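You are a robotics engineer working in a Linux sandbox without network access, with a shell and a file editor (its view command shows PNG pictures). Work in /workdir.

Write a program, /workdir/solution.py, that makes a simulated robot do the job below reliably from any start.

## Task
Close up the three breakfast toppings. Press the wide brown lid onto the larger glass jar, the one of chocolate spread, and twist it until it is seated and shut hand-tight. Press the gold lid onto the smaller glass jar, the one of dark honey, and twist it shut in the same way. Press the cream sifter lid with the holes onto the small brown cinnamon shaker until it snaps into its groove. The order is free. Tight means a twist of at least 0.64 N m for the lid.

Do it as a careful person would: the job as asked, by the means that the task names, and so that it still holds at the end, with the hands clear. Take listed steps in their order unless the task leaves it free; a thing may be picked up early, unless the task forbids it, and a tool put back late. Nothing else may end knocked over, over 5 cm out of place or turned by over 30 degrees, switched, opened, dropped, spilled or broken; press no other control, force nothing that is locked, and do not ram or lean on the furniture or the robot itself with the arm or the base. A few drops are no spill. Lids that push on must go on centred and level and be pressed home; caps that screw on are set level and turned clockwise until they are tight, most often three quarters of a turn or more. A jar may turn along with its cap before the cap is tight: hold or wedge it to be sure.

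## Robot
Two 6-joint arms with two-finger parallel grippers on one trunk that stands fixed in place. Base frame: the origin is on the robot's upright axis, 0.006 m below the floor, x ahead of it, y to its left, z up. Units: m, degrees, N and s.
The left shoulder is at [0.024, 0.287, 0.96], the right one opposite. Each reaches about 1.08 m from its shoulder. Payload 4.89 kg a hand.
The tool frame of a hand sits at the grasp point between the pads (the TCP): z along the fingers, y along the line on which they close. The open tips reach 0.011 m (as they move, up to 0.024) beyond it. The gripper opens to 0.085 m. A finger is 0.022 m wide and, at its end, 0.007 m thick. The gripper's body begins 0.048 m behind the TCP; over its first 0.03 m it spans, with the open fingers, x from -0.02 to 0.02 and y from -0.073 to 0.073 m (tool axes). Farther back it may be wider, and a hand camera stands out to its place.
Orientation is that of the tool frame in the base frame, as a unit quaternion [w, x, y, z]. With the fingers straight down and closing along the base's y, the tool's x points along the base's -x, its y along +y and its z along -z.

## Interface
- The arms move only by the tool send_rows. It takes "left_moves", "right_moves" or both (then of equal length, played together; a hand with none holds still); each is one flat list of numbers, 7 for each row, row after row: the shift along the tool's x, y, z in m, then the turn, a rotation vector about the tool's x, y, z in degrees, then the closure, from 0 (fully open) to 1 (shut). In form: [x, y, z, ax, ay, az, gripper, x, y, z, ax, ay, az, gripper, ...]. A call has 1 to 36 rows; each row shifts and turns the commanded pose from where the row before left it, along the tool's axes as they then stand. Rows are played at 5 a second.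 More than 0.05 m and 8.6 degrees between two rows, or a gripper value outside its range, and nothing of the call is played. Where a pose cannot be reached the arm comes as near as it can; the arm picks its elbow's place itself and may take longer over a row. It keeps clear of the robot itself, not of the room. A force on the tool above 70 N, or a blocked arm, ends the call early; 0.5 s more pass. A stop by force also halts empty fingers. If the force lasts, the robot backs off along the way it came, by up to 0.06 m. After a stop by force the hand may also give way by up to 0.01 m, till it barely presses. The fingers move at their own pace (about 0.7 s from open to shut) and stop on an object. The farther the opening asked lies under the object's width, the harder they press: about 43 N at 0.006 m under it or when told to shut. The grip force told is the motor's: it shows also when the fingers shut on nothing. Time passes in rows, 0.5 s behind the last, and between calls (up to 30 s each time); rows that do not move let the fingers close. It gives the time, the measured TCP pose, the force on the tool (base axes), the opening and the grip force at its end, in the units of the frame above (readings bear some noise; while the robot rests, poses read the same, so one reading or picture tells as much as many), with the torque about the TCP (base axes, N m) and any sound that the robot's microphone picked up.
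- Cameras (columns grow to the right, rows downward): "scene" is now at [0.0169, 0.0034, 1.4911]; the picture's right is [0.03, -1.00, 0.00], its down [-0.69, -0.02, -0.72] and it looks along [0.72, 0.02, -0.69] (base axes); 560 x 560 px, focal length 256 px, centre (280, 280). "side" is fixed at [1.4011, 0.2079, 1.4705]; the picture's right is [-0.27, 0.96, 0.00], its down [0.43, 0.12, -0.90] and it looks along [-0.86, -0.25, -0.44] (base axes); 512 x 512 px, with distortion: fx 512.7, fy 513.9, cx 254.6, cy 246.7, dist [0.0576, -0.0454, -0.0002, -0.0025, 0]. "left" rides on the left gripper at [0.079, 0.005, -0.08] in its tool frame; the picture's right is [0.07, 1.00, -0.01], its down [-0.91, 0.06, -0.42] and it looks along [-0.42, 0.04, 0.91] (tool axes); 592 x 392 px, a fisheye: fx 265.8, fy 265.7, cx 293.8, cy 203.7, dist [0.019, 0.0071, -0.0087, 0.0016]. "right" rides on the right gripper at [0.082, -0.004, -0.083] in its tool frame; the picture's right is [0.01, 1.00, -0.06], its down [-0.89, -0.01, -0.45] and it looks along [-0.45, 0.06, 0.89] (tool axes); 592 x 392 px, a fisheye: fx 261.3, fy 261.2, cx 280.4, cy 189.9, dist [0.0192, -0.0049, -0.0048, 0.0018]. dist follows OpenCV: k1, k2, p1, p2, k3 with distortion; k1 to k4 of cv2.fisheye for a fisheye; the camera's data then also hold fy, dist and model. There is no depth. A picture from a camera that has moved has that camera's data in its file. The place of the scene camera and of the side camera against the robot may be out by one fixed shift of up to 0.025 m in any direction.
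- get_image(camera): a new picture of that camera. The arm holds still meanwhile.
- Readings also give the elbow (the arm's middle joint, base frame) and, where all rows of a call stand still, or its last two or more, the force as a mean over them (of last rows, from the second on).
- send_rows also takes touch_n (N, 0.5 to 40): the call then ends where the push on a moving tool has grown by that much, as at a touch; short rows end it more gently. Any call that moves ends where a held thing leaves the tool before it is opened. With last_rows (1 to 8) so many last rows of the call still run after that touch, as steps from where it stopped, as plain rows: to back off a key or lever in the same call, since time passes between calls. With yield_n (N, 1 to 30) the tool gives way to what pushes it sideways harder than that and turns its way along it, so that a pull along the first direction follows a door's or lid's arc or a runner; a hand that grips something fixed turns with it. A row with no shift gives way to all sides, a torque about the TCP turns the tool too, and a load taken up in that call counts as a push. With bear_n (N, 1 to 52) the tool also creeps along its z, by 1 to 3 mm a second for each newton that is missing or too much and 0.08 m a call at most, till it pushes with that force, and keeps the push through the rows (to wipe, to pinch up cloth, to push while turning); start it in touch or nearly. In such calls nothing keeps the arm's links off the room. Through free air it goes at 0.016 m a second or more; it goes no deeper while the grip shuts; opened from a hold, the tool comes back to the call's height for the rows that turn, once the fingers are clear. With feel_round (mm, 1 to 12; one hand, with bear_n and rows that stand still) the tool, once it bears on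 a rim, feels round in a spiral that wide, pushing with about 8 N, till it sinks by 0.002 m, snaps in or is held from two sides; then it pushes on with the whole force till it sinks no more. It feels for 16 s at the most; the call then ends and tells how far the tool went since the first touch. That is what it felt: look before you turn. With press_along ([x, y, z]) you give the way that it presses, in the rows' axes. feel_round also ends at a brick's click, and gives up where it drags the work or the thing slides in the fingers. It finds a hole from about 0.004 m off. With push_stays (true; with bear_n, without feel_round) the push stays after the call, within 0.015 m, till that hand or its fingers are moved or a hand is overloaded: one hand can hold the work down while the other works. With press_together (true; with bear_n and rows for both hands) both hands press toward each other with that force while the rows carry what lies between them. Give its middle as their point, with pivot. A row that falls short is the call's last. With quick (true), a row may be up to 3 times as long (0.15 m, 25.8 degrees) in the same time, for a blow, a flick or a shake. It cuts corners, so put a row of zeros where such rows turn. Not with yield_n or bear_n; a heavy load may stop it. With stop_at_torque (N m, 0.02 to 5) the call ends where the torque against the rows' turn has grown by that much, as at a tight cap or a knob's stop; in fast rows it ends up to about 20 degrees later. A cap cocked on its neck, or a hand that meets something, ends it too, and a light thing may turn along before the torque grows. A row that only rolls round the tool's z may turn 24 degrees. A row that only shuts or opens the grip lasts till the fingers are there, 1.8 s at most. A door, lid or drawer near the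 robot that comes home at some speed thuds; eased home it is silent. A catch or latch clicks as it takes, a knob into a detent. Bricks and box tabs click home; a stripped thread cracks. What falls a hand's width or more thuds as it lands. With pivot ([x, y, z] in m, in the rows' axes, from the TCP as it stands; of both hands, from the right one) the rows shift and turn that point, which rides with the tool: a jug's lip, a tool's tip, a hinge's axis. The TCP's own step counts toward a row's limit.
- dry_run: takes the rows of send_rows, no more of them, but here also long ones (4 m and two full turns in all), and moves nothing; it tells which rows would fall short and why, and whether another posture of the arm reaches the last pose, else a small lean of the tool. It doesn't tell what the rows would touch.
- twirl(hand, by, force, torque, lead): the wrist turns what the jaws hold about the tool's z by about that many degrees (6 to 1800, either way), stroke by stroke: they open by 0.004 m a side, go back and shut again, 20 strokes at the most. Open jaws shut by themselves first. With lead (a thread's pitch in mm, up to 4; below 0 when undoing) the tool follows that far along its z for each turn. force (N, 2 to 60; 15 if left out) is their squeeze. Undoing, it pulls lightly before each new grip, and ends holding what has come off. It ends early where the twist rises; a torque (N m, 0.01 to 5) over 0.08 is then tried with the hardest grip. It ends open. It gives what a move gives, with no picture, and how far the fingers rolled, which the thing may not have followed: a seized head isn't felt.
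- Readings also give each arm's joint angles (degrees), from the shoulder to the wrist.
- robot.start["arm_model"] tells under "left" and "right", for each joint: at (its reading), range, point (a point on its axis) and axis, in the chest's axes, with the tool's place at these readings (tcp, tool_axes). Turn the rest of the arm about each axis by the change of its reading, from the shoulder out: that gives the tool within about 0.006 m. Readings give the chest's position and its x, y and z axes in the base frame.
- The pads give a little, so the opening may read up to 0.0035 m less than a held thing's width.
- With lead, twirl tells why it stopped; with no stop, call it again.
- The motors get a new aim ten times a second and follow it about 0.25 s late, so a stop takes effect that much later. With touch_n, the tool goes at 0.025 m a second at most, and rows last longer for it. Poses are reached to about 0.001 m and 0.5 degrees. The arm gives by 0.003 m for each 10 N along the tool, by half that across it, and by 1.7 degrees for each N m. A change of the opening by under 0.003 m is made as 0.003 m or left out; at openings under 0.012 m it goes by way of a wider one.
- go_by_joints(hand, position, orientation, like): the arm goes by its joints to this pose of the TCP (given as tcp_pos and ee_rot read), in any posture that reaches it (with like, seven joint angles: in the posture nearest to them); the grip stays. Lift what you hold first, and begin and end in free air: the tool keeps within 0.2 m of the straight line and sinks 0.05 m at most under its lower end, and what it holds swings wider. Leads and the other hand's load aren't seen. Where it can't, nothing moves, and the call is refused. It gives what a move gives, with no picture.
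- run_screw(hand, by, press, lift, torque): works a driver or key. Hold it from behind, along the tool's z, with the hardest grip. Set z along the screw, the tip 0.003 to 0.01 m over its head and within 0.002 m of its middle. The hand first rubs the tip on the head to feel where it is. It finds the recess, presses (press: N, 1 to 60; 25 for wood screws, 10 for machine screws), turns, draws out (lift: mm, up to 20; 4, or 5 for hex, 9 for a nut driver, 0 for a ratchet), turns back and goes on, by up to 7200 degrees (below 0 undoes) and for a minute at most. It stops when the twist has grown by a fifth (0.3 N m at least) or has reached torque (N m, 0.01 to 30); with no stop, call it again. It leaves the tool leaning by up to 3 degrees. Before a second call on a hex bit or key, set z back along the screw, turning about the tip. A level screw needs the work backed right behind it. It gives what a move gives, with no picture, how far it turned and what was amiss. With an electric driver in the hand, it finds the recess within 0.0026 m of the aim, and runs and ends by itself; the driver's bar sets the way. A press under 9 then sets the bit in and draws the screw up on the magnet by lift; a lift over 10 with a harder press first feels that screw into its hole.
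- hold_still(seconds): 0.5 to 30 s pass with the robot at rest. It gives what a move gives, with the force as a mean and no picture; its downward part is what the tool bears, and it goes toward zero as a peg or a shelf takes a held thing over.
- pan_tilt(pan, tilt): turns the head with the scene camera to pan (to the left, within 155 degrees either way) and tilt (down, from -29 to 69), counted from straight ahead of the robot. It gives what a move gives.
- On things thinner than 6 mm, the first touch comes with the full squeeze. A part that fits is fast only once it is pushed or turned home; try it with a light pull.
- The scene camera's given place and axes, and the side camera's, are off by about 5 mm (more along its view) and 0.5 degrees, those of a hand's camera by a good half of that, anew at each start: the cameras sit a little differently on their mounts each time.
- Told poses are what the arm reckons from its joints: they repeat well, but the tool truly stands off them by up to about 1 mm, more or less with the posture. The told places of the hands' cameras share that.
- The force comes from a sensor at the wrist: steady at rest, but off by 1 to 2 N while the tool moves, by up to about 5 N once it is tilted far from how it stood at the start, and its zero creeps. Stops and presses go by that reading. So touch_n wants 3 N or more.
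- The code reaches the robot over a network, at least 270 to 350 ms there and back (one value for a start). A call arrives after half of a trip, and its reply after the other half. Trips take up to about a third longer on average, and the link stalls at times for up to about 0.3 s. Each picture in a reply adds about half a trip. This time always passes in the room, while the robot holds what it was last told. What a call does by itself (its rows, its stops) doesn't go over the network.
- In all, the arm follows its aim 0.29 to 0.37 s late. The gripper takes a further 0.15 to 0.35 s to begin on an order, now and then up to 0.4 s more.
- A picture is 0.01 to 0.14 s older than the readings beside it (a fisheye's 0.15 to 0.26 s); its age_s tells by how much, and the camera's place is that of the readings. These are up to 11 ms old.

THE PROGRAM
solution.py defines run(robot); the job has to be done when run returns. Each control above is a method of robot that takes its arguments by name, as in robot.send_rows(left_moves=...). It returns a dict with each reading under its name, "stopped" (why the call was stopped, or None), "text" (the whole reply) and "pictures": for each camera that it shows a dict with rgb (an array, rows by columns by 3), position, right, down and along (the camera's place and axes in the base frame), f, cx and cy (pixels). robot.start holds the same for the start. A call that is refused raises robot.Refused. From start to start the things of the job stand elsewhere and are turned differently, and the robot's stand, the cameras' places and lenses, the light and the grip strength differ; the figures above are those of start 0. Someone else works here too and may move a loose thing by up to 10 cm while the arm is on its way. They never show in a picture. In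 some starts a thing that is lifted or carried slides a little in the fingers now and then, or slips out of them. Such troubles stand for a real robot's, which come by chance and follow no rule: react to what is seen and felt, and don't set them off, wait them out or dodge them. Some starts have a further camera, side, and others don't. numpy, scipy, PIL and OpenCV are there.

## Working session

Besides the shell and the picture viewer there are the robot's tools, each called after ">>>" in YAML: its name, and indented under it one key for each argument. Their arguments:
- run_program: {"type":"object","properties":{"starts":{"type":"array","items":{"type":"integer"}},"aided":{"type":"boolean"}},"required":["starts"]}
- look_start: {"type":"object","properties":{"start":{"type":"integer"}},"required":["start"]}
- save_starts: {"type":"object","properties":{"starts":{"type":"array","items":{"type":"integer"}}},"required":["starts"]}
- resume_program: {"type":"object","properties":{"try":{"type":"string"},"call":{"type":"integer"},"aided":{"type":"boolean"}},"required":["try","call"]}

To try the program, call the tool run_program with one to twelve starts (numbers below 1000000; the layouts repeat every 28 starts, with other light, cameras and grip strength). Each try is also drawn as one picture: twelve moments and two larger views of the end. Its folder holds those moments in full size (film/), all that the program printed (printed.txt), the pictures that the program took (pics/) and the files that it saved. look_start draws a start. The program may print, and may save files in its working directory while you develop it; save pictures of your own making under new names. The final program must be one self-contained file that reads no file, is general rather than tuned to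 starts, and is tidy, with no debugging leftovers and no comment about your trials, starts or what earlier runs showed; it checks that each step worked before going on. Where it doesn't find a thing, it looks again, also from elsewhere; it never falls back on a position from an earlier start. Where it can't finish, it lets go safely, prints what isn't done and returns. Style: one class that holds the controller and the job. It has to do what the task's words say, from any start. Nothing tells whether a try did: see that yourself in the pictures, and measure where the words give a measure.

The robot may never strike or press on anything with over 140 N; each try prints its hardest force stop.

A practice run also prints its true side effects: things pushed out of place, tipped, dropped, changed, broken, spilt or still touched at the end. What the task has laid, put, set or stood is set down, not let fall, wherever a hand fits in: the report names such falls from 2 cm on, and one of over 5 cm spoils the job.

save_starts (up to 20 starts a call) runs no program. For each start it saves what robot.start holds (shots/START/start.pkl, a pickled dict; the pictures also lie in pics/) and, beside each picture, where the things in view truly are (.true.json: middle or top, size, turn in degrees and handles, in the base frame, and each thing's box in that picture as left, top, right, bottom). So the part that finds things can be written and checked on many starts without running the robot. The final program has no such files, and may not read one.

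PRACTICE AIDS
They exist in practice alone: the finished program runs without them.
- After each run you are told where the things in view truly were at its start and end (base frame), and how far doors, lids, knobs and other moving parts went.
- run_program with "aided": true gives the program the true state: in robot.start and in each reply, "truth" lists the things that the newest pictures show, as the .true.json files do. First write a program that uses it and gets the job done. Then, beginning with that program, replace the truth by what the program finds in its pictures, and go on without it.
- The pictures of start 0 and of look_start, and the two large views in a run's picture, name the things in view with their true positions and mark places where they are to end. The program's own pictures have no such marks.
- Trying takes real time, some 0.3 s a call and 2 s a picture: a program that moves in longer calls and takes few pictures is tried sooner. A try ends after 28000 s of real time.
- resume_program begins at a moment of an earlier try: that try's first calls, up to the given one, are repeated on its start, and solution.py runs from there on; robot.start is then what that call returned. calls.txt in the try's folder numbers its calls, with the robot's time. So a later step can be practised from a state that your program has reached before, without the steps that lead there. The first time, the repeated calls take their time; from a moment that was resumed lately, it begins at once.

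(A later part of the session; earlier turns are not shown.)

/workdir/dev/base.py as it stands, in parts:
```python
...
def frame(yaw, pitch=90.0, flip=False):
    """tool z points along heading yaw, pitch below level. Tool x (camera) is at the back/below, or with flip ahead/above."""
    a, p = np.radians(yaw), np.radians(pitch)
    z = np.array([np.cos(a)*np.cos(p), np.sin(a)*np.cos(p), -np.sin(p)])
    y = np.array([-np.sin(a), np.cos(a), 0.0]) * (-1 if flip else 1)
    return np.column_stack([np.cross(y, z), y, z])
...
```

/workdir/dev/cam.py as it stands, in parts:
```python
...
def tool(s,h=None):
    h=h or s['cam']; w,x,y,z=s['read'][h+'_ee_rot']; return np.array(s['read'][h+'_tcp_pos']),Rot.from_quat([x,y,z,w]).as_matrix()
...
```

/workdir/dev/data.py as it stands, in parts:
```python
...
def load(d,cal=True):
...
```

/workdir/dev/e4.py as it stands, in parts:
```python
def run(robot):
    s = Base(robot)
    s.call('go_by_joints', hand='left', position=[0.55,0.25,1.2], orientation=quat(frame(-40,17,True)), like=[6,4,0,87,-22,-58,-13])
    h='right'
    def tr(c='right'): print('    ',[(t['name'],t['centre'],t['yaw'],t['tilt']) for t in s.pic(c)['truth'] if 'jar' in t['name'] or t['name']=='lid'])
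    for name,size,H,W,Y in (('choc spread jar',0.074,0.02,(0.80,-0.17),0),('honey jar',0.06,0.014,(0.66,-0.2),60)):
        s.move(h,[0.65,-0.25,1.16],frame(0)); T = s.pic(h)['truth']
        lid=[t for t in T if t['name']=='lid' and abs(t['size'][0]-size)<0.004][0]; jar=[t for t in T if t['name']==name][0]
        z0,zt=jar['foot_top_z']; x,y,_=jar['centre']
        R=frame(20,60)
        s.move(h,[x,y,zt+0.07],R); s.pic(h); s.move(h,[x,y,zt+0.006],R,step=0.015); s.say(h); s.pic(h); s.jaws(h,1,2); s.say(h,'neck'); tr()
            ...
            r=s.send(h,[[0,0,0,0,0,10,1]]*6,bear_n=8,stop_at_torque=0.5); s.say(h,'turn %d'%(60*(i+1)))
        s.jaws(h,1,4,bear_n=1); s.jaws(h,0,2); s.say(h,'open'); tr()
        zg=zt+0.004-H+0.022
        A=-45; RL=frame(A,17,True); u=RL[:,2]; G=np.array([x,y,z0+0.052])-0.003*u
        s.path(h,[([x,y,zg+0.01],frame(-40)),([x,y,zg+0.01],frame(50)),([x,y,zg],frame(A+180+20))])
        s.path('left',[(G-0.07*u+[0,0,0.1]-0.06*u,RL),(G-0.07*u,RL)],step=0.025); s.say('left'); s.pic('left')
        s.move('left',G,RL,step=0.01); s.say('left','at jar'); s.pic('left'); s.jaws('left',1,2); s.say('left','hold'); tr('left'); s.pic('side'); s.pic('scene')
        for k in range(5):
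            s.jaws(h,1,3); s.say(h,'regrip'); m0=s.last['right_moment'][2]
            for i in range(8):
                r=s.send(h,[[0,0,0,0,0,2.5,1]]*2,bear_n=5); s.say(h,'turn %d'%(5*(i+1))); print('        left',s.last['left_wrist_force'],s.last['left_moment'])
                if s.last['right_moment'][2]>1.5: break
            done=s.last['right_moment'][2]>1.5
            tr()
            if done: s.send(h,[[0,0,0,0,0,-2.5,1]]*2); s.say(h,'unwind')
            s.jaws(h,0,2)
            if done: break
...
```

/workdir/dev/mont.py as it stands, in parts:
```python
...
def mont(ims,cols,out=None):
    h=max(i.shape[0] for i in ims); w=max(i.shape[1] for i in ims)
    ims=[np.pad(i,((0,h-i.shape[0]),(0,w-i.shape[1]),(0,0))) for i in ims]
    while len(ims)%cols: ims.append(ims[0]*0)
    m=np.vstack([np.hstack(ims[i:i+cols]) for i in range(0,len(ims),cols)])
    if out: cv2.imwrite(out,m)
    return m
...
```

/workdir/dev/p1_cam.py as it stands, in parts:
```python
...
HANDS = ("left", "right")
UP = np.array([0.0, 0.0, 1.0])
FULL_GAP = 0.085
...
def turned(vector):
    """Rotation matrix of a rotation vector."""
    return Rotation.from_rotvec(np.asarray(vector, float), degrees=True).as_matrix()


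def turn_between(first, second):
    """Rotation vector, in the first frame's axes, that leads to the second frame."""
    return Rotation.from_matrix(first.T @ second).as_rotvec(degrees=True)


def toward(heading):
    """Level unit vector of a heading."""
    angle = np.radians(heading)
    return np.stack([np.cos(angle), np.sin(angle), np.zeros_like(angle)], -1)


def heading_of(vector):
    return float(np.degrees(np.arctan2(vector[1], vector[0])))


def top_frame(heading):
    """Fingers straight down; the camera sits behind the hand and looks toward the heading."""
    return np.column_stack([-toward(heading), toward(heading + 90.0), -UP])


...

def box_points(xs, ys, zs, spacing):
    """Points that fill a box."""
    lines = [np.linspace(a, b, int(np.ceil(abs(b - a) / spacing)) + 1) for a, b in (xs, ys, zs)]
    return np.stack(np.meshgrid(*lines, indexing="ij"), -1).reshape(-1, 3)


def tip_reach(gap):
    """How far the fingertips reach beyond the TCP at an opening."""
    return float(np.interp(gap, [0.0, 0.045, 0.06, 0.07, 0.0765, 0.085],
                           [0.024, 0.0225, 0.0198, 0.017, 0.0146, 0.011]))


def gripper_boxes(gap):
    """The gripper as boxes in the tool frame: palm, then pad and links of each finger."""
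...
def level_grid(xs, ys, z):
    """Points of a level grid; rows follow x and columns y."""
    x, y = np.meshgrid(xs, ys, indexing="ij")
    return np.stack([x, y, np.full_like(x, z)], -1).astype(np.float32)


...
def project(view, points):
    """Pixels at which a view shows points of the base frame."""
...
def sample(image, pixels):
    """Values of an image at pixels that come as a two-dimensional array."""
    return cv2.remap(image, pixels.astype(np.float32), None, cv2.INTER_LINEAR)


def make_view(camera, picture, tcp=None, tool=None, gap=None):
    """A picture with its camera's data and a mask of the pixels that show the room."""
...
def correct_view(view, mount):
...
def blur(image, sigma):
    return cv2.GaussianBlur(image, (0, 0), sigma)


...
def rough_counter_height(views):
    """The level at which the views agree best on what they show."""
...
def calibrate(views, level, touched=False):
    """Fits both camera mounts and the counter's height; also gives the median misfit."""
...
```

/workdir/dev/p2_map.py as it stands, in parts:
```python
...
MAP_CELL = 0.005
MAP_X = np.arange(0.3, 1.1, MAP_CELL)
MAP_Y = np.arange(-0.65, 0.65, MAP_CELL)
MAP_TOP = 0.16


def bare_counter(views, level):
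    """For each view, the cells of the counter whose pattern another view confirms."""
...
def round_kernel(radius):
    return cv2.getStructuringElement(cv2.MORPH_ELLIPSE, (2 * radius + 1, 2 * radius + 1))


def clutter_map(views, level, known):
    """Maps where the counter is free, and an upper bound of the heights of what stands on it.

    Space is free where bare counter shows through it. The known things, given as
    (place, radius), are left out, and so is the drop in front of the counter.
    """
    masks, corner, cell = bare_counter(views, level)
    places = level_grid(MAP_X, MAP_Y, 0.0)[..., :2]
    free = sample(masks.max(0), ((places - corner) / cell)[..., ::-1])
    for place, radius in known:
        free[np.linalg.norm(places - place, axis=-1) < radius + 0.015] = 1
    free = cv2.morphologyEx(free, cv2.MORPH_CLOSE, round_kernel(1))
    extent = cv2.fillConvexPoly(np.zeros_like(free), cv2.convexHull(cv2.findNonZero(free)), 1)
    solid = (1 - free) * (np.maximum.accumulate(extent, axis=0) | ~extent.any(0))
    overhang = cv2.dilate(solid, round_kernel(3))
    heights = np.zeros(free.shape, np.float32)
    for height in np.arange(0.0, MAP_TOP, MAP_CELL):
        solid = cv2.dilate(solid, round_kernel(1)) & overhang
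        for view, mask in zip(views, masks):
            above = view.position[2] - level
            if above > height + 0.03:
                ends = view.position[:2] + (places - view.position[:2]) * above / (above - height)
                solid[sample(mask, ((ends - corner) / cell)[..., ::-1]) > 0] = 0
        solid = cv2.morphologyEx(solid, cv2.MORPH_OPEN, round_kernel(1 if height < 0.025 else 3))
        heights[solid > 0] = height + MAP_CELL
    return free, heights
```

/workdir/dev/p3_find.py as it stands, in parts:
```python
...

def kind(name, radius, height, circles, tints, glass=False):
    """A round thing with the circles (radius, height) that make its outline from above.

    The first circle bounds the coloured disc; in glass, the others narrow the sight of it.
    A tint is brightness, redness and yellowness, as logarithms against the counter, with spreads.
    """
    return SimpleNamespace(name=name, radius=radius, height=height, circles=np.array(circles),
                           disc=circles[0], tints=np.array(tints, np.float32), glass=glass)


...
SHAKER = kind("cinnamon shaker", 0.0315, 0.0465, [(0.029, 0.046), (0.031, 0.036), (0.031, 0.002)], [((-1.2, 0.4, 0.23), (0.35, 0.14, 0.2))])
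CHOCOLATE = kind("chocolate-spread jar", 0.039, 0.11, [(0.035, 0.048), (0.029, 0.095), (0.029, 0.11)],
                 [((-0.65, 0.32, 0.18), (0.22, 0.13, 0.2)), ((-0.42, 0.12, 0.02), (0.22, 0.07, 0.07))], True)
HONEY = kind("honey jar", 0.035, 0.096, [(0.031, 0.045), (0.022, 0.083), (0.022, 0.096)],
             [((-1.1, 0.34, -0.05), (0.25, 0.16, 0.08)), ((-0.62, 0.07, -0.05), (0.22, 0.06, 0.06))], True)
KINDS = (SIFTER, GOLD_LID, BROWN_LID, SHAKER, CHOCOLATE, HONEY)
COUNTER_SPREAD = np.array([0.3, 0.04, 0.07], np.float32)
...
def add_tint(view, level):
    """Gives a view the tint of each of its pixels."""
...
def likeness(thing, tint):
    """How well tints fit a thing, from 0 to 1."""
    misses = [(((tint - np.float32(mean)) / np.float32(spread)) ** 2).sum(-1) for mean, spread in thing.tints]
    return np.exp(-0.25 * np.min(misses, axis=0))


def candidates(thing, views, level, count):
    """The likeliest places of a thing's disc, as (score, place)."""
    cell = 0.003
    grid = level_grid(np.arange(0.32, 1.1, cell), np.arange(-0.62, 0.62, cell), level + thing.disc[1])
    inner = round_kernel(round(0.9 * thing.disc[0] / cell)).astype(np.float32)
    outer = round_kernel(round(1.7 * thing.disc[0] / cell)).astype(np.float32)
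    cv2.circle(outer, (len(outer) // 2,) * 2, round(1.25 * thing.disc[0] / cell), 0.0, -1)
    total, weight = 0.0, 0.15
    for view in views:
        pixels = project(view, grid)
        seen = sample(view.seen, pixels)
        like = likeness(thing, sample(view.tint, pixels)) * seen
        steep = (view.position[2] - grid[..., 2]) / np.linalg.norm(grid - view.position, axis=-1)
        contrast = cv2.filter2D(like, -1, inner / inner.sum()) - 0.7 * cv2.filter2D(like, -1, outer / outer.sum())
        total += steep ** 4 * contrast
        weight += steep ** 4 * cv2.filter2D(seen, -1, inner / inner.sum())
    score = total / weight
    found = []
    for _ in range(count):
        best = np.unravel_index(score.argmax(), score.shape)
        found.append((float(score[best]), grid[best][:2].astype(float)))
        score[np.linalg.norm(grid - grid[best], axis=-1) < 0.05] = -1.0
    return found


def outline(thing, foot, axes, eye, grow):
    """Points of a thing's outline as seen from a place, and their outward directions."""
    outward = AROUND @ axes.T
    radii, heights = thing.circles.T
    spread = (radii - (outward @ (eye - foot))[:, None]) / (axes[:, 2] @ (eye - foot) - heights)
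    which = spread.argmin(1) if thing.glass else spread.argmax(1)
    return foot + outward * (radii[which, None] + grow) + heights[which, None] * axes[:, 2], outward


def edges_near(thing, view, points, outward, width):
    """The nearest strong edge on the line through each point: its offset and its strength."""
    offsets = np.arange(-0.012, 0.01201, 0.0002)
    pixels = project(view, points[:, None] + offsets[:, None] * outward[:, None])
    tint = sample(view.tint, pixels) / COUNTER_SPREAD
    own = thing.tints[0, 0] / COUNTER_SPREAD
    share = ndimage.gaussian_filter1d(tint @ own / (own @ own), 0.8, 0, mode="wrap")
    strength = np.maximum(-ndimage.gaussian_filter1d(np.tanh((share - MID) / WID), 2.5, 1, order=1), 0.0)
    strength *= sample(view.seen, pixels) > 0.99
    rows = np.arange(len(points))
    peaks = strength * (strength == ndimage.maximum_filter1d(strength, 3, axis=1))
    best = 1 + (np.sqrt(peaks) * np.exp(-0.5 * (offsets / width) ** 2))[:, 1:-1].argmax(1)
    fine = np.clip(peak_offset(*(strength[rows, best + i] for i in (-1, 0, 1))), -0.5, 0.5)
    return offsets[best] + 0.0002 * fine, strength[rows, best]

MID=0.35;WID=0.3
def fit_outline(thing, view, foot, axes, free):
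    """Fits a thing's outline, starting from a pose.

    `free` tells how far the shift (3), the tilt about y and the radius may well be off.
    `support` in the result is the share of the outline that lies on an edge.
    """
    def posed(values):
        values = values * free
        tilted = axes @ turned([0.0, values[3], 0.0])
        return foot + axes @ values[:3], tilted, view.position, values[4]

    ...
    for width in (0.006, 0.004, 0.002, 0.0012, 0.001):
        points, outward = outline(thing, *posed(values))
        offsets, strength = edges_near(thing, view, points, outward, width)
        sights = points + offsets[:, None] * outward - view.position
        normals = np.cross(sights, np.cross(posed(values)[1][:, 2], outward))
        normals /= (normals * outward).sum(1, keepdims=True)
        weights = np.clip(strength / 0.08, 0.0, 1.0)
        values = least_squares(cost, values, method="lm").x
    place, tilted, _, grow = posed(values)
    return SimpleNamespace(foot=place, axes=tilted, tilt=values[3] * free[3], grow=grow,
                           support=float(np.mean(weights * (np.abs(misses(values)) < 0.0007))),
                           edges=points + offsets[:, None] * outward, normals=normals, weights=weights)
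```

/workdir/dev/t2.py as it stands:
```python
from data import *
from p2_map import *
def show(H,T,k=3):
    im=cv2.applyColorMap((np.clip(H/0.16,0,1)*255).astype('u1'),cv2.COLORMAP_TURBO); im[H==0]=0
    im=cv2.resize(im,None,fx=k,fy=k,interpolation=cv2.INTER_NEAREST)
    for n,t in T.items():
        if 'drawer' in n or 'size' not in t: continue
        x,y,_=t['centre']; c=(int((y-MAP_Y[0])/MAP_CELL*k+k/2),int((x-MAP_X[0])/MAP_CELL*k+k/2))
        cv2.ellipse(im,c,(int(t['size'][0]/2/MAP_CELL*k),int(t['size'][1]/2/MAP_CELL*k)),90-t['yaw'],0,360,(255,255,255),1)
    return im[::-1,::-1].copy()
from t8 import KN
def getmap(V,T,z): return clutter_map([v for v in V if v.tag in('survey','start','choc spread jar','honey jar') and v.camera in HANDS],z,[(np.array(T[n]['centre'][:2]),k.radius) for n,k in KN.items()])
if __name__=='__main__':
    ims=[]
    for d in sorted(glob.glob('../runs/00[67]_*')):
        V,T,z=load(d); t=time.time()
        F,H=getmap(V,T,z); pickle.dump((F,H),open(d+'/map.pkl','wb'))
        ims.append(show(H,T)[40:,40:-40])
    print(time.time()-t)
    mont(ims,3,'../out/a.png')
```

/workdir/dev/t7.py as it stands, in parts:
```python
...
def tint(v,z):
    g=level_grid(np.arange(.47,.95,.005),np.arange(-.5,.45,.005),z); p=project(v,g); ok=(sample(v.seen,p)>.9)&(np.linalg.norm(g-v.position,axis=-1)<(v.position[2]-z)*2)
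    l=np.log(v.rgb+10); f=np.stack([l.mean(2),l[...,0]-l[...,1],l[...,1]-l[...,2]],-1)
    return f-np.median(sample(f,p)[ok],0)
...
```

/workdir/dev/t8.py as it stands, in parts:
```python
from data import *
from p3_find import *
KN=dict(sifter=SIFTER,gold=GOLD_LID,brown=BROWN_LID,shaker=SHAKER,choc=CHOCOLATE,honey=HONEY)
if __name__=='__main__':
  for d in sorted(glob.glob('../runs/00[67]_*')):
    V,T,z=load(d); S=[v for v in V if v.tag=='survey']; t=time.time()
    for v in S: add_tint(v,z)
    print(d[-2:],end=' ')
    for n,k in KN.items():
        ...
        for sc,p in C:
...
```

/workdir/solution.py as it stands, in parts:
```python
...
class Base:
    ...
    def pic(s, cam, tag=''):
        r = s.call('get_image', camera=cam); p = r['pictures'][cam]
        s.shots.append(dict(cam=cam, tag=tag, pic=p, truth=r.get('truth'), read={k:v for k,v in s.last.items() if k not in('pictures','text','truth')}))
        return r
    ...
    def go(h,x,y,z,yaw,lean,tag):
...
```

View /workdir/out/a.png

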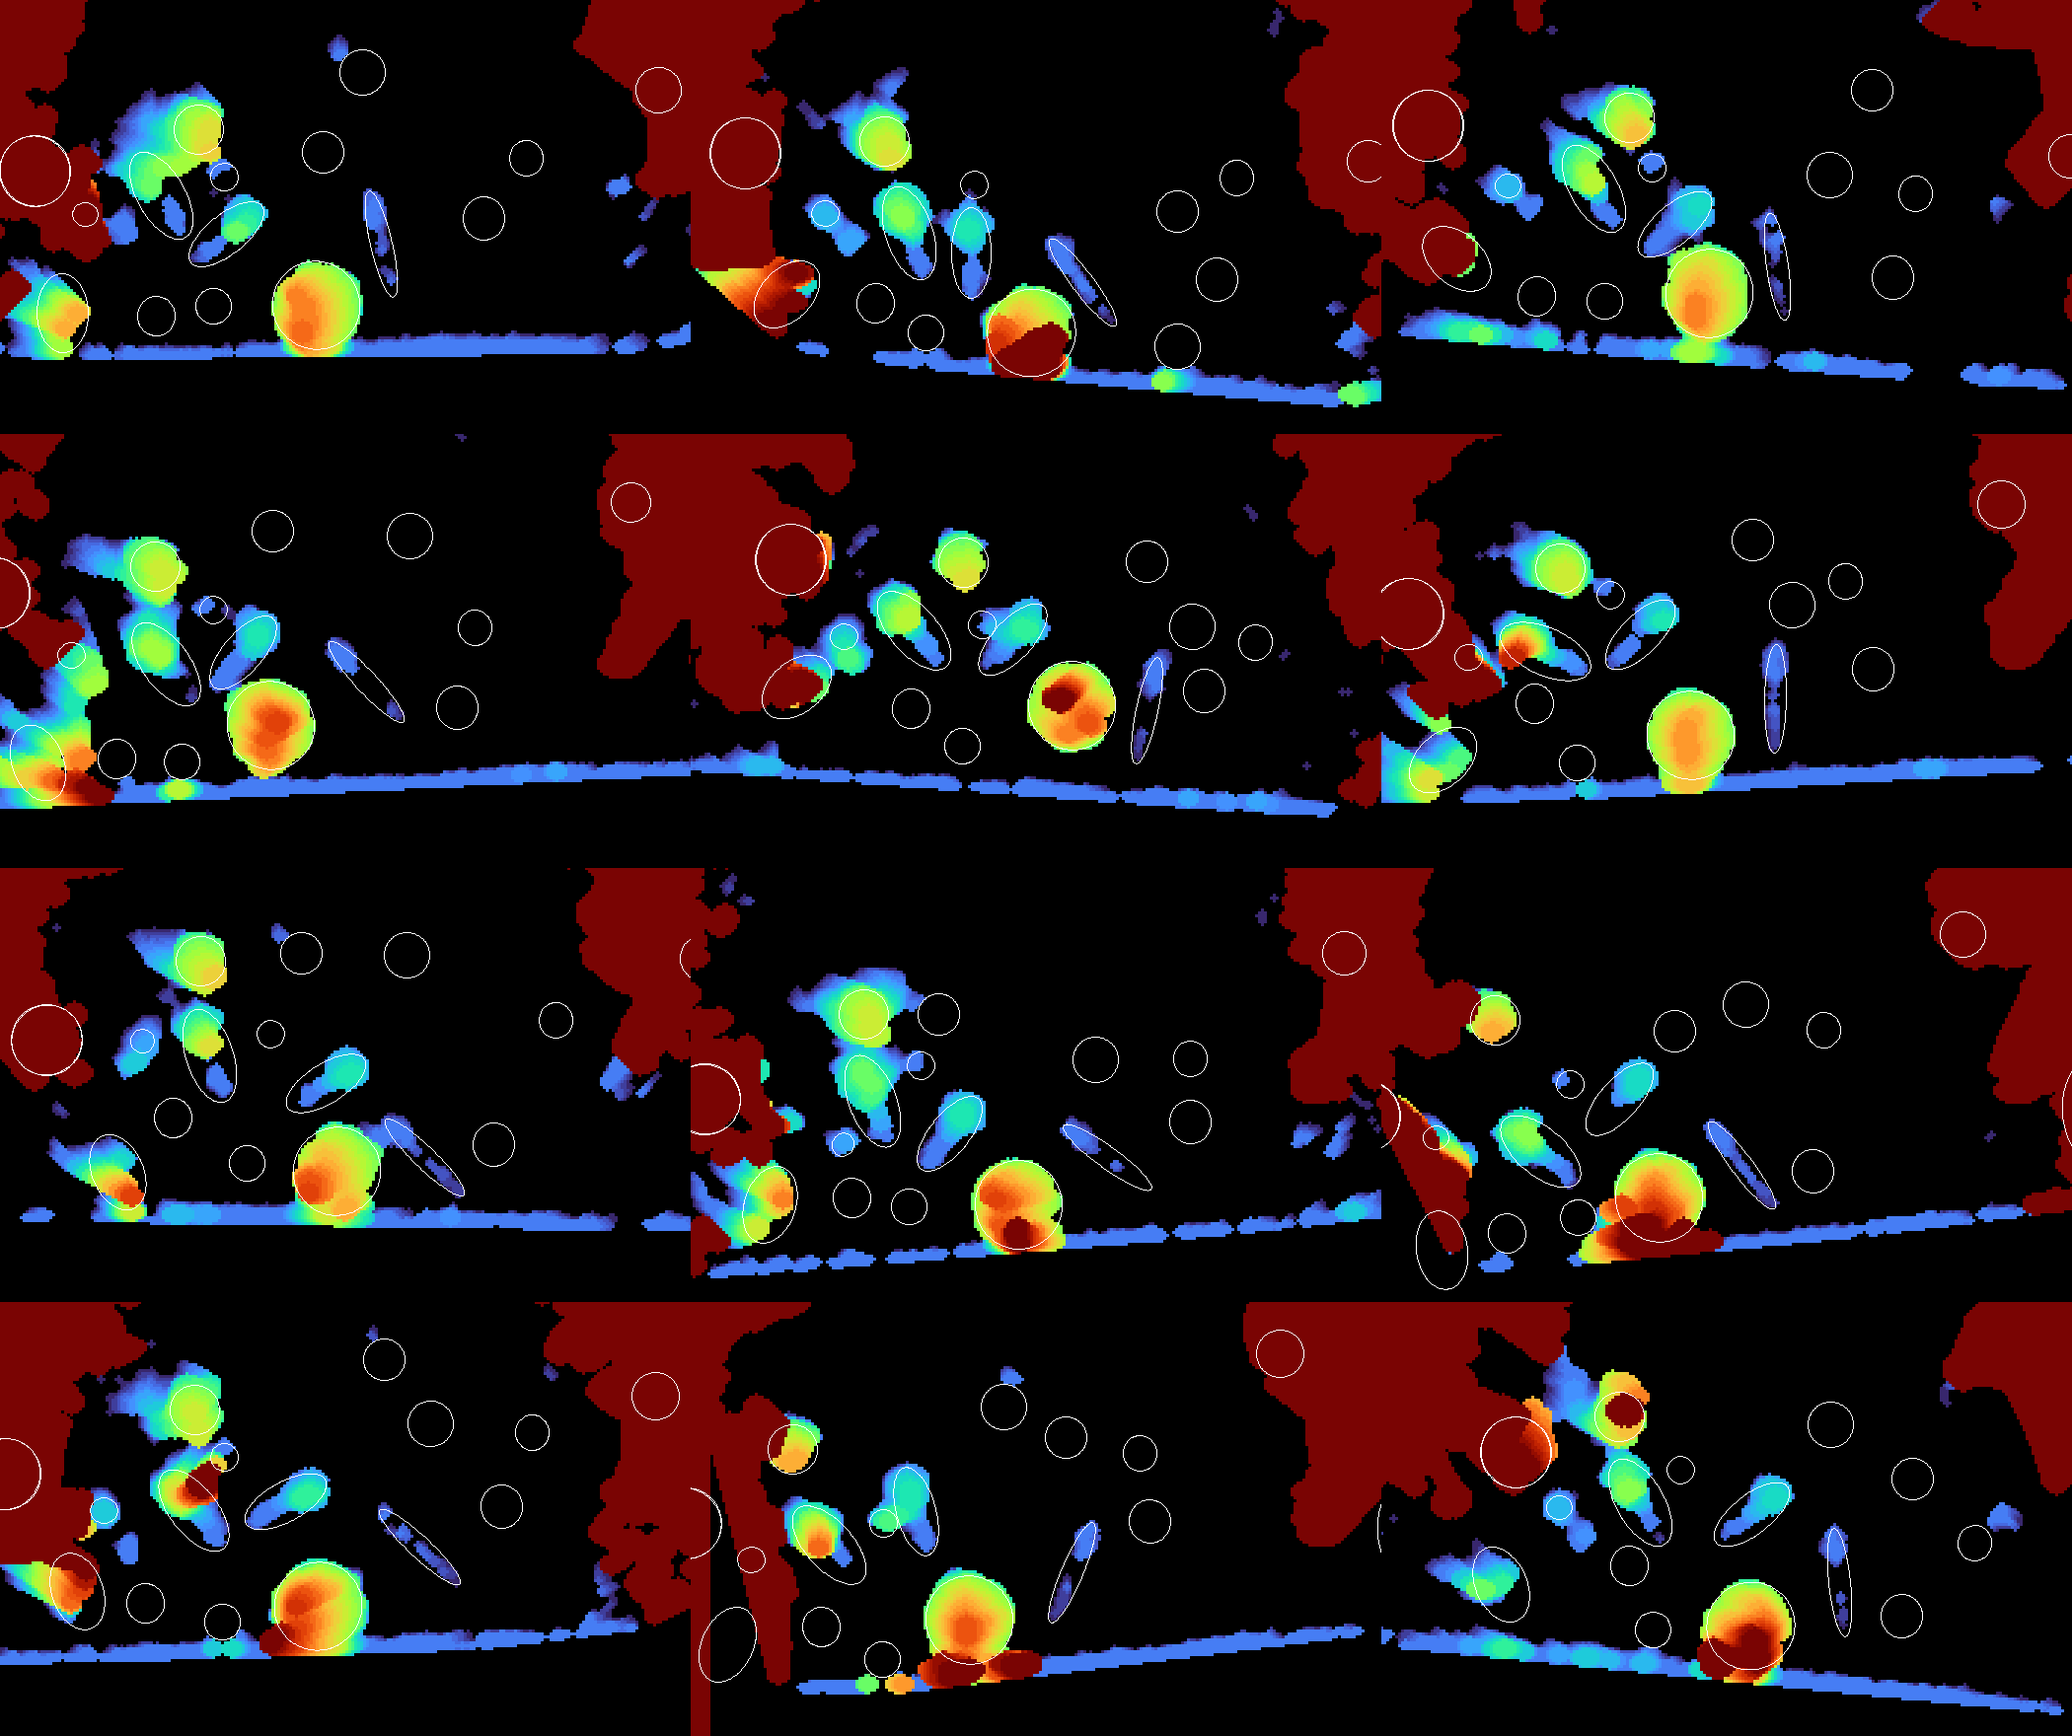

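```bash
cd /workdir/dev && python - <<'E'
s=open('p2_map.py').read()
a=s.index('def clutter_map')
s=s[:a]+'''def front_edge(free):
    """The x of the counter's straight front edge in each column of the map."""
    ys, xs = MAP_Y[free.any(0)], MAP_X[free.argmax(0)[free.any(0)]]
    lines = [np.polyfit(ys[[i, j]], xs[[i, j]], 1) for i, j in itertools.combinations(range(0, len(ys), 8), 2)]
    return np.polyval(max(lines, key=lambda line: (np.abs(np.polyval(line, ys) - xs) < 0.006).sum()), MAP_Y)


def clutter_map(views, level, known):
    """Maps where the counter is free, and an upper bound of the heights of what stands on it.

    Space is free where bare counter shows through it. The known things, given as
    (place, radius), are left out.
    """
    masks, corner, cell = bare_counter(views, level)
    free = sample(masks.max(0), ((MAP_PLACES - corner) / cell)[..., ::-1])
    inland = MAP_X[:, None] > front_edge(free) + 0.02
    for place, radius in known:
        free[np.linalg.norm(MAP_PLACES - place, axis=-1) < radius + 0.015] = 1
    free = cv2.morphologyEx(free, cv2.MORPH_CLOSE, round_kernel(1)) * inland
    solid = (1 - free) * inland
    overhang = cv2.dilate(solid, round_kernel(3))
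    heights = np.zeros(free.shape, np.float32)
    for height in np.arange(0.0, MAP_TOP, MAP_CELL):
        solid = cv2.dilate(solid, round_kernel(1)) & overhang
        for view, mask in zip(views, masks):
            above = view.position[2] - level
            if above > height + 0.03:
                ends = view.position[:2] + (MAP_PLACES - view.position[:2]) * above / (above - height)
                solid[sample(mask, ((ends - corner) / cell)[..., ::-1]) > 0] = 0
        solid = cv2.morphologyEx(solid, cv2.MORPH_OPEN, round_kernel(1 if height < 0.025 else 3))
        heights[solid > 0] = height + MAP_CELL
    return free > 0, heights


def look_up(table, points):
    """Values of a flat or a spatial map at points, whose heights count from the counter."""
    corner = np.array([MAP_X[0], MAP_Y[0], 0.0])[:table.ndim]
    cells = np.rint((points[..., :table.ndim] - corner) / MAP_CELL).astype(int)
    return table[tuple(np.moveaxis(np.clip(cells, 0, np.array(table.shape) - 1), -1, 0))]


def distance_field(heights):
    """The distance from the mapped things, for each cell of the space over the counter."""
    return ndimage.distance_transform_edt(MAP_Z >= heights[..., None], sampling=MAP_CELL)


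def hand_body(gap):
    """Balls that stand for a hand with its camera and wrist: centres in the tool frame, radii."""
    camera = ((0.06, 0.1), (-0.02, 0.02), (-0.115, -0.075))
    corners = np.concatenate([box_points(*box, 0.022) for box in gripper_boxes(gap) + [camera]])
    wrist = np.outer(np.arange(0.11, 0.29, 0.02), -UP)
    return np.concatenate([corners, wrist]), np.repeat([0.0, 0.042], [len(corners), len(wrist)])


def hand_room(field, positions, frame, gap=FULL_GAP):
    """How far a hand keeps from the things, for TCP positions counted from the counter."""
    centres, radii = hand_body(gap)
    return (look_up(field, positions[..., None, :] + centres @ frame.T) - radii).min(-1)


def way_costs(toll, start):
    """The least cost of a way from a cell to each cell of a grid, given each cell's toll."""
    costs = np.full(toll.shape, np.inf)
    costs[start] = 0.0
    for _ in range(2 * len(toll)):
        padded = np.pad(costs, 1, constant_values=np.inf)
        for i, j in itertools.product(range(3), repeat=2):
            if (i, j) != (1, 1):
                before = padded[i:i + toll.shape[0], j:j + toll.shape[1]]
                costs = np.minimum(costs, before + np.hypot(i - 1, j - 1) * toll)
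    return costs


def cheapest_way(costs, goal):
    """The cells of the cheapest way to a goal."""
    padded = np.pad(costs, 1, constant_values=np.inf)
    way = [goal]
    while costs[way[-1]] > 0:
        i, j = way[-1]
        step = np.unravel_index(padded[i:i + 3, j:j + 3].argmin(), (3, 3))
        way.append((i + step[0] - 1, j + step[1] - 1))
    return way[::-1]
'''
s=s.replace("MAP_TOP = 0.16\n","MAP_Z = np.arange(0.0, 0.25, MAP_CELL)\nMAP_PLACES = level_grid(MAP_X, MAP_Y, 0.0)[..., :2]\nMAP_TOP = 0.16\n")
open('p2_map.py','w').write(s)

s=open('p3_find.py').read()
a=s.index('def candidates'); b=s.index('def outline')
s=s[:a]+'''def candidates(thing, views, level, allowed):
    """The likeliest places of a thing, best first; `allowed` weighs the cells of the map."""
    grid = level_grid(MAP_X, MAP_Y, level + thing.disc[1])
    inner, outer = ring_kernel(0.0, 0.9 * thing.disc[0]), ring_kernel(1.25 * thing.disc[0], 1.7 * thing.disc[0])
    total, weight = 0.0, 0.15
    for view in views:
        pixels = project(view, grid)
        seen = sample(view.seen, pixels)
        like = sample(blur(likeness(thing, view.tint), 1.5), pixels) * seen
        steep = (view.position[2] - grid[..., 2]) / np.linalg.norm(grid - view.position, axis=-1)
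        total += steep ** 4 * cv2.filter2D(like, -1, inner - 0.7 * outer)
        weight += steep ** 4 * cv2.filter2D(seen, -1, inner)
    score = total / weight * allowed
    places = []
    while score.max() > 0.1 and len(places) < 3:
        places.append(MAP_PLACES[np.unravel_index(score.argmax(), score.shape)].astype(float))
        score[np.linalg.norm(MAP_PLACES - places[-1], axis=-1) < 0.05] = 0.0
    return places


def ring_kernel(inner, outer):
    """Takes the mean over a ring of map cells."""
    offsets = np.arange(-20, 21) * MAP_CELL
    distance = np.hypot(offsets[:, None], offsets)
    ring = (distance >= inner) & (distance <= outer)
    return (ring / ring.sum()).astype(np.float32)


'''+s[b:]
s=s.replace('''    own = thing.tints[0, 0] / COUNTER_SPREAD
''','''    own = np.median(tint[:, 20:45], axis=(0, 1))
''')
s=s.replace("def fit_outline(thing, view, foot, axes, free):","def fit_outline(thing, view, foot, axes, free, grow=0.0):").replace("view.position, values[4]","view.position, grow + values[4]")
s=s.replace("place, tilted, _, grow = posed(values)","place, tilted, _, grown = posed(values)").replace("grow=grow,","grow=grown,")
s=s.replace("[(0.035, 0.048), (0.029, 0.095), (0.029, 0.11)]","[(0.0345, 0.06), (0.0295, 0.095), (0.0295, 0.11)]").replace("[(0.031, 0.045), (0.022, 0.083), (0.022, 0.096)]","[(0.031, 0.045), (0.0232, 0.083), (0.0232, 0.096)]")
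open('p3_find.py','w').write(s)
E
python t10.py; python t2.py; head -c 1500 ../runs/007_start46/calls.txt; ls ../runs/007_start46 ../runs/007_start46/pics | head -30; python -c "
import pickle; d=pickle.load(open('/workdir/shots/0/start.pkl','rb')); print(d['arm_model']['right'])"
```

```text
sifter
[[-0.4 -0.  -0.9 -1.9 -0.   0.1 -0.7 -1.6 -0.5 -1.1  0.6 -0.2]
 [ 0.9  0.7  0.5  1.   0.3  0.  -0.5  1.3  1.1  0.8  0.7  1.3]
 [-0.   0.1  0.  -0.3  0.  -0.5 -0.6 -0.  -0.2 -0.3 -0.2 -0.3]
 [89.2 95.  85.3 87.  74.9 83.  80.8 90.  84.4 85.8 93.1 82.5]]
gold
[[ 0.2  0.1 -0.6 -0.2  0.4  0.4 -0.3  0.1 -0.9  0.4  1.5  0.4]
 [-0.7  0.4  0.7 -0.5  0.3  0.3  0.5 -0.8 -0.5  1.  -0.1  0.8]
 [ 0.1  0.2  0.3 -0.1 -0.3  0.  -0.1  0.1  0.1  0.  -0.2  0.1]
 [81.6 96.7 87.5 87.5 85.8 95.8 85.  90.7 76.6 90.  78.3 86.5]]
brown
[[-1.5 -0.6  0.6 -1.5 -1.2 -0.2 -0.5 -1.2 -2.2 -0.4  1.6  0.5]
 [-1.3 -0.1 -0.6 -0.5  0.3  0.1  0.2 -0.7 -1.4  0.1 -1.5  0.4]
 [ 0.1 -0.1  0.3 -1.  -0.6 -0.3  0.1 -0.1 -1.   0.3  0.3 -0. ]
 [71.5 82.4 89.1 70.4 75.8 91.7 67.  73.  64.2 83.2 87.8 84. ]]
shaker
[[ 0.8  0.4  0.9  0.1  0.5  1.4  0.9 -1.3 -0.9 -0.3  1.1  1.1]
 [ 2.3 -1.3  2.   1.7  0.2  0.6  1.1  2.   0.9 -0.  -1.   1.8]
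 [ 0.6  0.3  0.2  0.7 -0.9  0.2 -0.3 -0.4 -0.3 -0.2  0.3  0.4]
 [73.1 77.2 79.4 91.5 74.9 91.3 62.1 56.7 68.  67.8 65.8 80.1]]
choc
[[-0.3  0.8  0.6  0.4  0.3  1.2 -0.5  0.9  0.7 -0.7  0.4 -0.1]
 [-3.1 -0.3 -1.2 -0.7 -1.1 -1.2 -0.9 -0.8 -1.3 -1.  -1.6 -0.4]
 [ 0.4  0.1  0.6  0.2  0.3  0.4  0.3  0.   0.4 -0.1  0.5  0.1]
 [68.2 84.2 73.  91.7 80.5 83.5 78.9 89.2 79.2 78.3 68.3 68.3]]
honey
[[ 0.7  0.3 -0.8 -0.1 -0.3  0.4 -0.2  0.2 -0.3 -0.6  0.7  0.3]
 [-1.4  0.4 -0.2 -1.5 -0.8 -1.  -0.2 -1.3 -2.1  0.3 -0.4  0.4]
 [ 0.1  0.2  0.  -0.1 -0.1  0.1  0.3  0.1 -0.  -0.1  0.2  0.4]
 [70.  70.8 67.5 76.7 77.5 77.5 63.5 80.8 81.7 75.  68.6 72.7]]
2.8623077869415283
1 1.3 s pan_tilt
2 3.9 s send_rows
3 5.6 s send_rows
4 5.9 s get_image
5 9.1 s send_rows
6 9.3 s get_image
7 12.3 s send_rows
8 12.6 s get_image
9 15.7 s send_rows
10 16.0 s get_image
11 18.9 s send_rows
12 19.2 s get_image
13 23.1 s send_rows
14 24.6 s send_rows
15 24.9 s get_image
16 26.6 s send_rows
17 27.1 s get_image
18 30.0 s send_rows
19 31.9 s send_rows
20 32.2 s get_image
21 34.5 s send_rows
22 34.8 s get_image
23 37.6 s send_rows
24 37.9 s get_image
25 41.4 s send_rows
26 41.6 s get_image
27 45.3 s send_rows
28 45.6 s get_image
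29 47.7 s send_rows
30 48.0 s get_image
31 50.2 s send_rows
32 50.5 s get_image
33 53.3 s send_rows
34 53.6 s get_image
35 56.7 s send_rows
36 57.0 s get_image
37 60.0 s send_rows
38 60.3 s get_image
../runs/007_start46:
cal.pkl
calls.txt
film
film.png
map.pkl
pics
printed.txt
shots.pkl
solution.py

../runs/007_start46/pics:
000_left.json
000_left.png
000_right.json
000_right.png
000_scene.json
000_scene.png
000_side.json
000_side.png
005_scene.json
005_scene.png
007_left.json
007_left.png
010_left.json
010_left.png
012_left.json
012_left.png
015_left.json
015_left.png
{'at': [22.68, -11.77, 0.0, 80.75, 68.96, 89.97, 22.8], 'range': [[-170.0, 170.0], [-95.0, 112.0], [0.0, 0.0], [2.0, 164.0], [-66.0, 273.0], [-170.0, 170.0], [-175.0, 175.0]], 'point': [[0.06, -0.42, 0.0], [0.0068, -0.2927, 0.0], [0.0068, -0.2927, 0.0], [-0.0227, -0.447, 0.4161], [0.3149, -0.3059, 0.5567], [0.2659, -0.1887, 0.5567], [0.3581, -0.1501, 0.4567]], 'axis': [[0.0, 0.0, 1.0], [-0.3857, 0.9226, 0.0], [0.0, 0.0, 0.0], [-0.3857, 0.9226, 0.0], [0.3857, -0.9226, 0.0], [-0.9226, -0.3857, 0.0003], [-0.0005, 0.0003, -1.0]], 'slides': [False, False, False, False, False, False, False], 'tcp': [0.3581, -0.1501, 0.3146], 'tool_axes': [[-1.0, 0.002, 0.0005], [0.002, 1.0, 0.0003], [-0.0005, 0.0003, -1.0]]}
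```

```bash
cd /workdir/dev && python - <<'E'
s=open('p1_cam.py').read()
a=s.index('def top_frame'); b=s.index('def box_points')
s=s[:a]+'''def near_angle(angle, middle):
    """The same direction, within half a turn of a middle."""
    return middle + (angle - middle + 180.0) % 360.0 - 180.0


def top_frame(heading, lean=0.0, lean_heading=None):
    """Fingers down, with the camera behind the hand and looking toward the heading.

    The fingers may lean toward a second heading, or else toward the camera's side.
    """
    swing = turned(lean * toward((heading + 180.0 if lean_heading is None else lean_heading) - 90.0))
    return swing @ np.column_stack([-toward(heading), toward(heading + 90.0), -UP])


def side_frame(heading):
    """Fingers nearly level toward the heading, with the camera on top."""
    return top_frame(heading + 180.0, 75.0)


def swing_and_heading(frame):
    """Splits a frame into the fingers' lean, as a rotation vector, and a top frame's heading."""
    axis = np.cross(-UP, frame[:, 2])
    sine = np.linalg.norm(axis) + 1e-12
    swing = axis / sine * np.degrees(np.arctan2(sine, -frame[2, 2]))
    return swing, heading_of(-(turned(-swing) @ frame)[:, 0])


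'''+s[b:]
open('p1_cam.py','w').write(s)
s=open('p3_find.py').read()
a=s.index('def kind('); b=s.index('KINDS =')
s=s[:a]+'''def kind(name, radius, height, circles, tints, glass=False, edge=0.35, **more):
    """A round thing with the circles (radius, height) that make its outline from above.

    The first circle bounds the coloured disc; in glass, the others narrow the sight of it.
    A tint is brightness, redness and yellowness, as logarithms against the counter, with spreads.
    The outline lies where the tint has faded to the share `edge`.
    """
    return SimpleNamespace(name=name, radius=radius, height=height, circles=np.array(circles),
                           disc=circles[0], tints=np.array(tints, np.float32), glass=glass, edge=edge, **more)


# grip: the TCP's height over the thing's foot; overlap: how far a shut lid reaches under the rim
SIFTER = kind("sifter lid", 0.033, 0.015, [(0.0305, 0.0145), (0.0325, 0.002)],
              [((0.6, 0.16, 0.08), (0.25, 0.11, 0.1))], grip=0.0265, overlap=0.0045)
GOLD_LID = kind("gold lid", 0.03, 0.014, [(0.0293, 0.013), (0.0298, 0.0)],
                [((0.0, 0.11, 0.56), (0.35, 0.08, 0.16))], grip=0.0225, overlap=0.01)
BROWN_LID = kind("brown lid", 0.037, 0.02, [(0.0362, 0.019), (0.0367, 0.0)],
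                 [((-0.03, 0.23, 0.19), (0.22, 0.06, 0.1))], grip=0.02, overlap=0.016)
SHAKER = kind("cinnamon shaker", 0.0315, 0.0465, [(0.0277, 0.046)],
              [((-1.2, 0.4, 0.23), (0.35, 0.14, 0.2))], edge=0.75)
CHOCOLATE = kind("chocolate-spread jar", 0.039, 0.11, [(0.0345, 0.06), (0.0295, 0.095), (0.0295, 0.11)],
                 [((-0.65, 0.32, 0.18), (0.22, 0.13, 0.2)), ((-0.42, 0.12, 0.02), (0.22, 0.07, 0.07))],
                 glass=True, grip=0.054)
HONEY = kind("honey jar", 0.035, 0.096, [(0.031, 0.045), (0.0232, 0.083), (0.0232, 0.096)],
             [((-1.1, 0.34, -0.05), (0.25, 0.16, 0.08)), ((-0.62, 0.07, -0.05), (0.22, 0.06, 0.06))],
             glass=True, grip=0.047)
'''+s[b:]
s=s.replace("(share - MID) / WID","(share - thing.edge) / 0.3").replace("MID=0.35;WID=0.3","")
open('p3_find.py','w').write(s)
E
cat > p4_job.py <<'E'
from p3_find import *  # dev


# ---------------------------------------------------------------- the robot and the job

# x, y, height, heading, outward lean: together these views cover the counter from many sides
OUTLOOKS = {
    "left": [(0.52, 0.14, 0.17, 70, 0), (0.48, 0.30, 0.21, 0, 0), (0.49, 0.42, 0.22, -70, 0),
             (0.62, 0.29, 0.20, -80, 0), (0.70, 0.14, 0.19, -150, 20)],
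    "right": [(0.52, -0.33, 0.20, 0, 0), (0.60, -0.08, 0.17, -50, 0), (0.76, 0.0, 0.20, 15, 10),
              (0.72, -0.32, 0.17, 70, 0), (0.83, -0.2, 0.19, 135, 15), (0.85, 0.0, 0.19, 165, 35)]}
REST_PLACES = {"left": (0.55, 0.4), "right": (0.52, -0.5)}
OWNERS = {"left": (SIFTER, SHAKER), "right": (GOLD_LID, BROWN_LID, CHOCOLATE, HONEY)}
TRAVEL_HEIGHT = 0.16
OVER_HOLDING_HAND = 0.22
MOST_STRETCH = 0.80
HALF_STROKE = 32.0
TIGHT_ENOUGH = 0.64
TIGHT_AIM = 0.95


class Breakfast:
    """Drives both arms and closes the three toppings. A step that fails raises RuntimeError."""

    def __init__(self, robot):
        self.robot = robot
        self.reading = robot.start
        self.shoulders = {hand: np.add(robot.start["chest position"], robot.start["arm_model"][hand]["point"][0])
                          for hand in HANDS}
        self.closure = dict.fromkeys(HANDS, 0.0)
        self.middle_heading = {"left": -10.0, "right": 15.0}
        self.left_is_sideways = False
        self.mounts = dict.fromkeys(HANDS, np.zeros(6))
        self.level = None
        self.free = None
        self.clutter = None
        self.places = {}
        self.loads = {}
        self.sounds = []

    # ------------------------------------------------------------ readings

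    def call(self, control, **arguments):
        self.reading = getattr(self.robot, control)(**arguments)
        self.sounds.append(str(self.reading.get("heard", "")))
        return self.reading["stopped"]

    def position(self, hand):
        return np.array(self.reading[f"{hand}_tcp_pos"], float)

    def height(self, hand):
        return self.position(hand)[2] - self.level

    def frame(self, hand):
        return Rotation.from_quat(np.roll(self.reading[f"{hand}_ee_rot"], -1)).as_matrix()

    def heading(self, hand):
        return near_angle(swing_and_heading(self.frame(hand))[1], self.middle_heading[hand])

    def gap(self, hand):
        return self.reading[f"{hand}_finger_gap"]

    def twist(self):
        return self.reading["right_moment"][2]

    def at(self, place, height):
        """The point at a height over a place of the counter."""
        return np.array([place[0], place[1], self.level + height])

    # ------------------------------------------------------------ moving

    def play(self, hand, steps, **options):
        """Plays steps (shift and turn) with the hand's closure; tells why they were stopped."""
        for first in range(0, len(steps), 36):
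            rows = [float(value) for step in steps[first:first + 36] for value in (*step, self.closure[hand])]
            stopped = self.call("send_rows", **{f"{hand}_moves": rows}, **options)
            if stopped:
                return stopped
        return None

    def stay(self, hand, rows, **options):
        return self.play(hand, np.zeros((rows, 6)), **options)

    def steps_through(self, hand, positions, frame, pace):
        """Steps through positions; the frame is reached at the first, within the wrist's range."""
        def unfolded(position, axes):
            swing, heading = swing_and_heading(axes)
            return np.r_[position, swing, near_angle(heading, self.middle_heading[hand])]

        axes = self.frame(hand)
        pose = unfolded(self.position(hand), axes)
        steps = []
        for goal in [unfolded(position, axes if frame is None else frame) for position in positions]:
            change = goal - pose
            count = int(np.ceil(max(np.linalg.norm(change[:3]) / pace,
                                    (np.linalg.norm(change[3:6]) + abs(change[6])) / 8.4, 1)))
            for _ in range(count):
                pose = pose + change / count
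                following = turned(pose[3:6]) @ top_frame(pose[6])
                steps.append(np.r_[axes.T @ change[:3] / count, turn_between(axes, following)])
                axes = following
        return steps

    def move(self, hand, *positions, frame=None, pace=0.04):
        """Moves through free air and checks that the hand got there."""
        stopped = self.play(hand, self.steps_through(hand, positions, frame, pace) + [np.zeros(6)])
        if stopped or np.linalg.norm(self.position(hand) - positions[-1]) > 0.01:
            raise RuntimeError(f"the {hand} hand fell short: {stopped or 'out of reach'}")

    def feel(self, hand, position, frame=None, pace=0.005, force=5.0):
        """Moves slowly and tells whether the hand touched something on the way."""
        return bool(self.play(hand, self.steps_through(hand, [position], frame, pace), touch_n=force))

    def rise(self, hand, height, pace=0.03):
        if self.height(hand) < height - 0.005:
            self.move(hand, self.at(self.position(hand), height), pace=pace)

    def travel(self, hand, position, frame):
        """Goes to a high pose, over the things on the counter."""
        self.rise(hand, min(TRAVEL_HEIGHT, position[2] - self.level))
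        self.move(hand, position, frame=frame)

    def rest(self, hand):
        """Takes a hand out of the other's way."""
        if hand == "right":
            self.travel(hand, self.at(REST_PLACES[hand], 0.24), top_frame(np.clip(self.heading(hand), 0, 135)))
        else:
            frame = side_frame(5.0) if self.left_is_sideways else top_frame(np.clip(self.heading(hand), -90, 0))
            self.travel(hand, self.at(REST_PLACES[hand], 0.3), frame)

    def open(self, hand, gap=FULL_GAP):
        self.closure[hand] = max(0.0, 1.0 - gap / FULL_GAP)
        self.stay(hand, 1)

    def shut(self, hand, thing):
        """Grips a thing and checks its width."""
        self.closure[hand] = 1.0
        self.stay(hand, 2)
        if abs(self.gap(hand) - 2 * (thing.radius if thing.glass else thing.disc[0])) > 0.006:
            width = self.gap(hand)
            self.open(hand)
            raise RuntimeError(f"the fingers shut to {width:.3f} m on the {thing.name}")

    def turn_left_sideways(self):
        """Brings the left arm into the posture that holds a jar from the side."""
        if not self.left_is_sideways:
            self.rest("right")
            self.travel("left", self.at((0.5, 0.25), 0.3), top_frame(0.0))
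            quaternion = np.roll(Rotation.from_matrix(side_frame(-30.0)).as_quat(), 1)
            self.call("go_by_joints", hand="left", position=self.at((0.57, 0.25), 0.3).tolist(),
                      orientation=quaternion.tolist(), like=[0, 0, 0, 90, -15, -60, -15])
            self.left_is_sideways, self.middle_heading["left"] = True, 135.0
            self.rest("left")

    # ------------------------------------------------------------ reach and room

    def arm_plane(self, hand, positions, frame):
        """The heading of the arm's plane, and the wrist's distance and height in it."""
        wrist = positions - 0.242 * frame[:, 2] - self.shoulders[hand]
        distance = np.maximum(np.hypot(wrist[..., 0], wrist[..., 1]), 0.14)
        aside = np.arcsin(0.134 / distance) * np.sign(self.shoulders[hand][1])
        return np.degrees(np.arctan2(wrist[..., 1], wrist[..., 0]) + aside), distance * np.cos(aside), wrist[..., 2]

    def reaches(self, hand, positions, frame, most=MOST_STRETCH):
        """Whether the arm reaches poses with its elbow still bent."""
        heading, distance, height = self.arm_plane(hand, positions, frame)
        slope = np.arctan2(frame[2, 2], toward(heading) @ frame[:, 2])
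        link = -0.1 if hand == "left" and self.left_is_sideways else 0.1
        stretch = np.hypot(distance + link * np.sin(slope), height - link * np.cos(slope))
        return (stretch > 0.22) & (stretch < most)

    def last_heading(self, position, frame):
        """The farthest that the right wrist turns anticlockwise near a pose."""
        return float(self.arm_plane("right", position, frame)[0]) + 170.0

    def room_field(self, *ignored):
        """The distance from the clutter and from the job's things, but for the ignored ones."""
        field = self.clutter
        for thing in KINDS:
            if thing.name in self.places and thing not in ignored:
                aside = np.linalg.norm(MAP_PLACES - self.places[thing.name], axis=-1) - thing.radius
                over = MAP_Z - thing.height - (0.01 if thing.height > 0.03 else 0.0)
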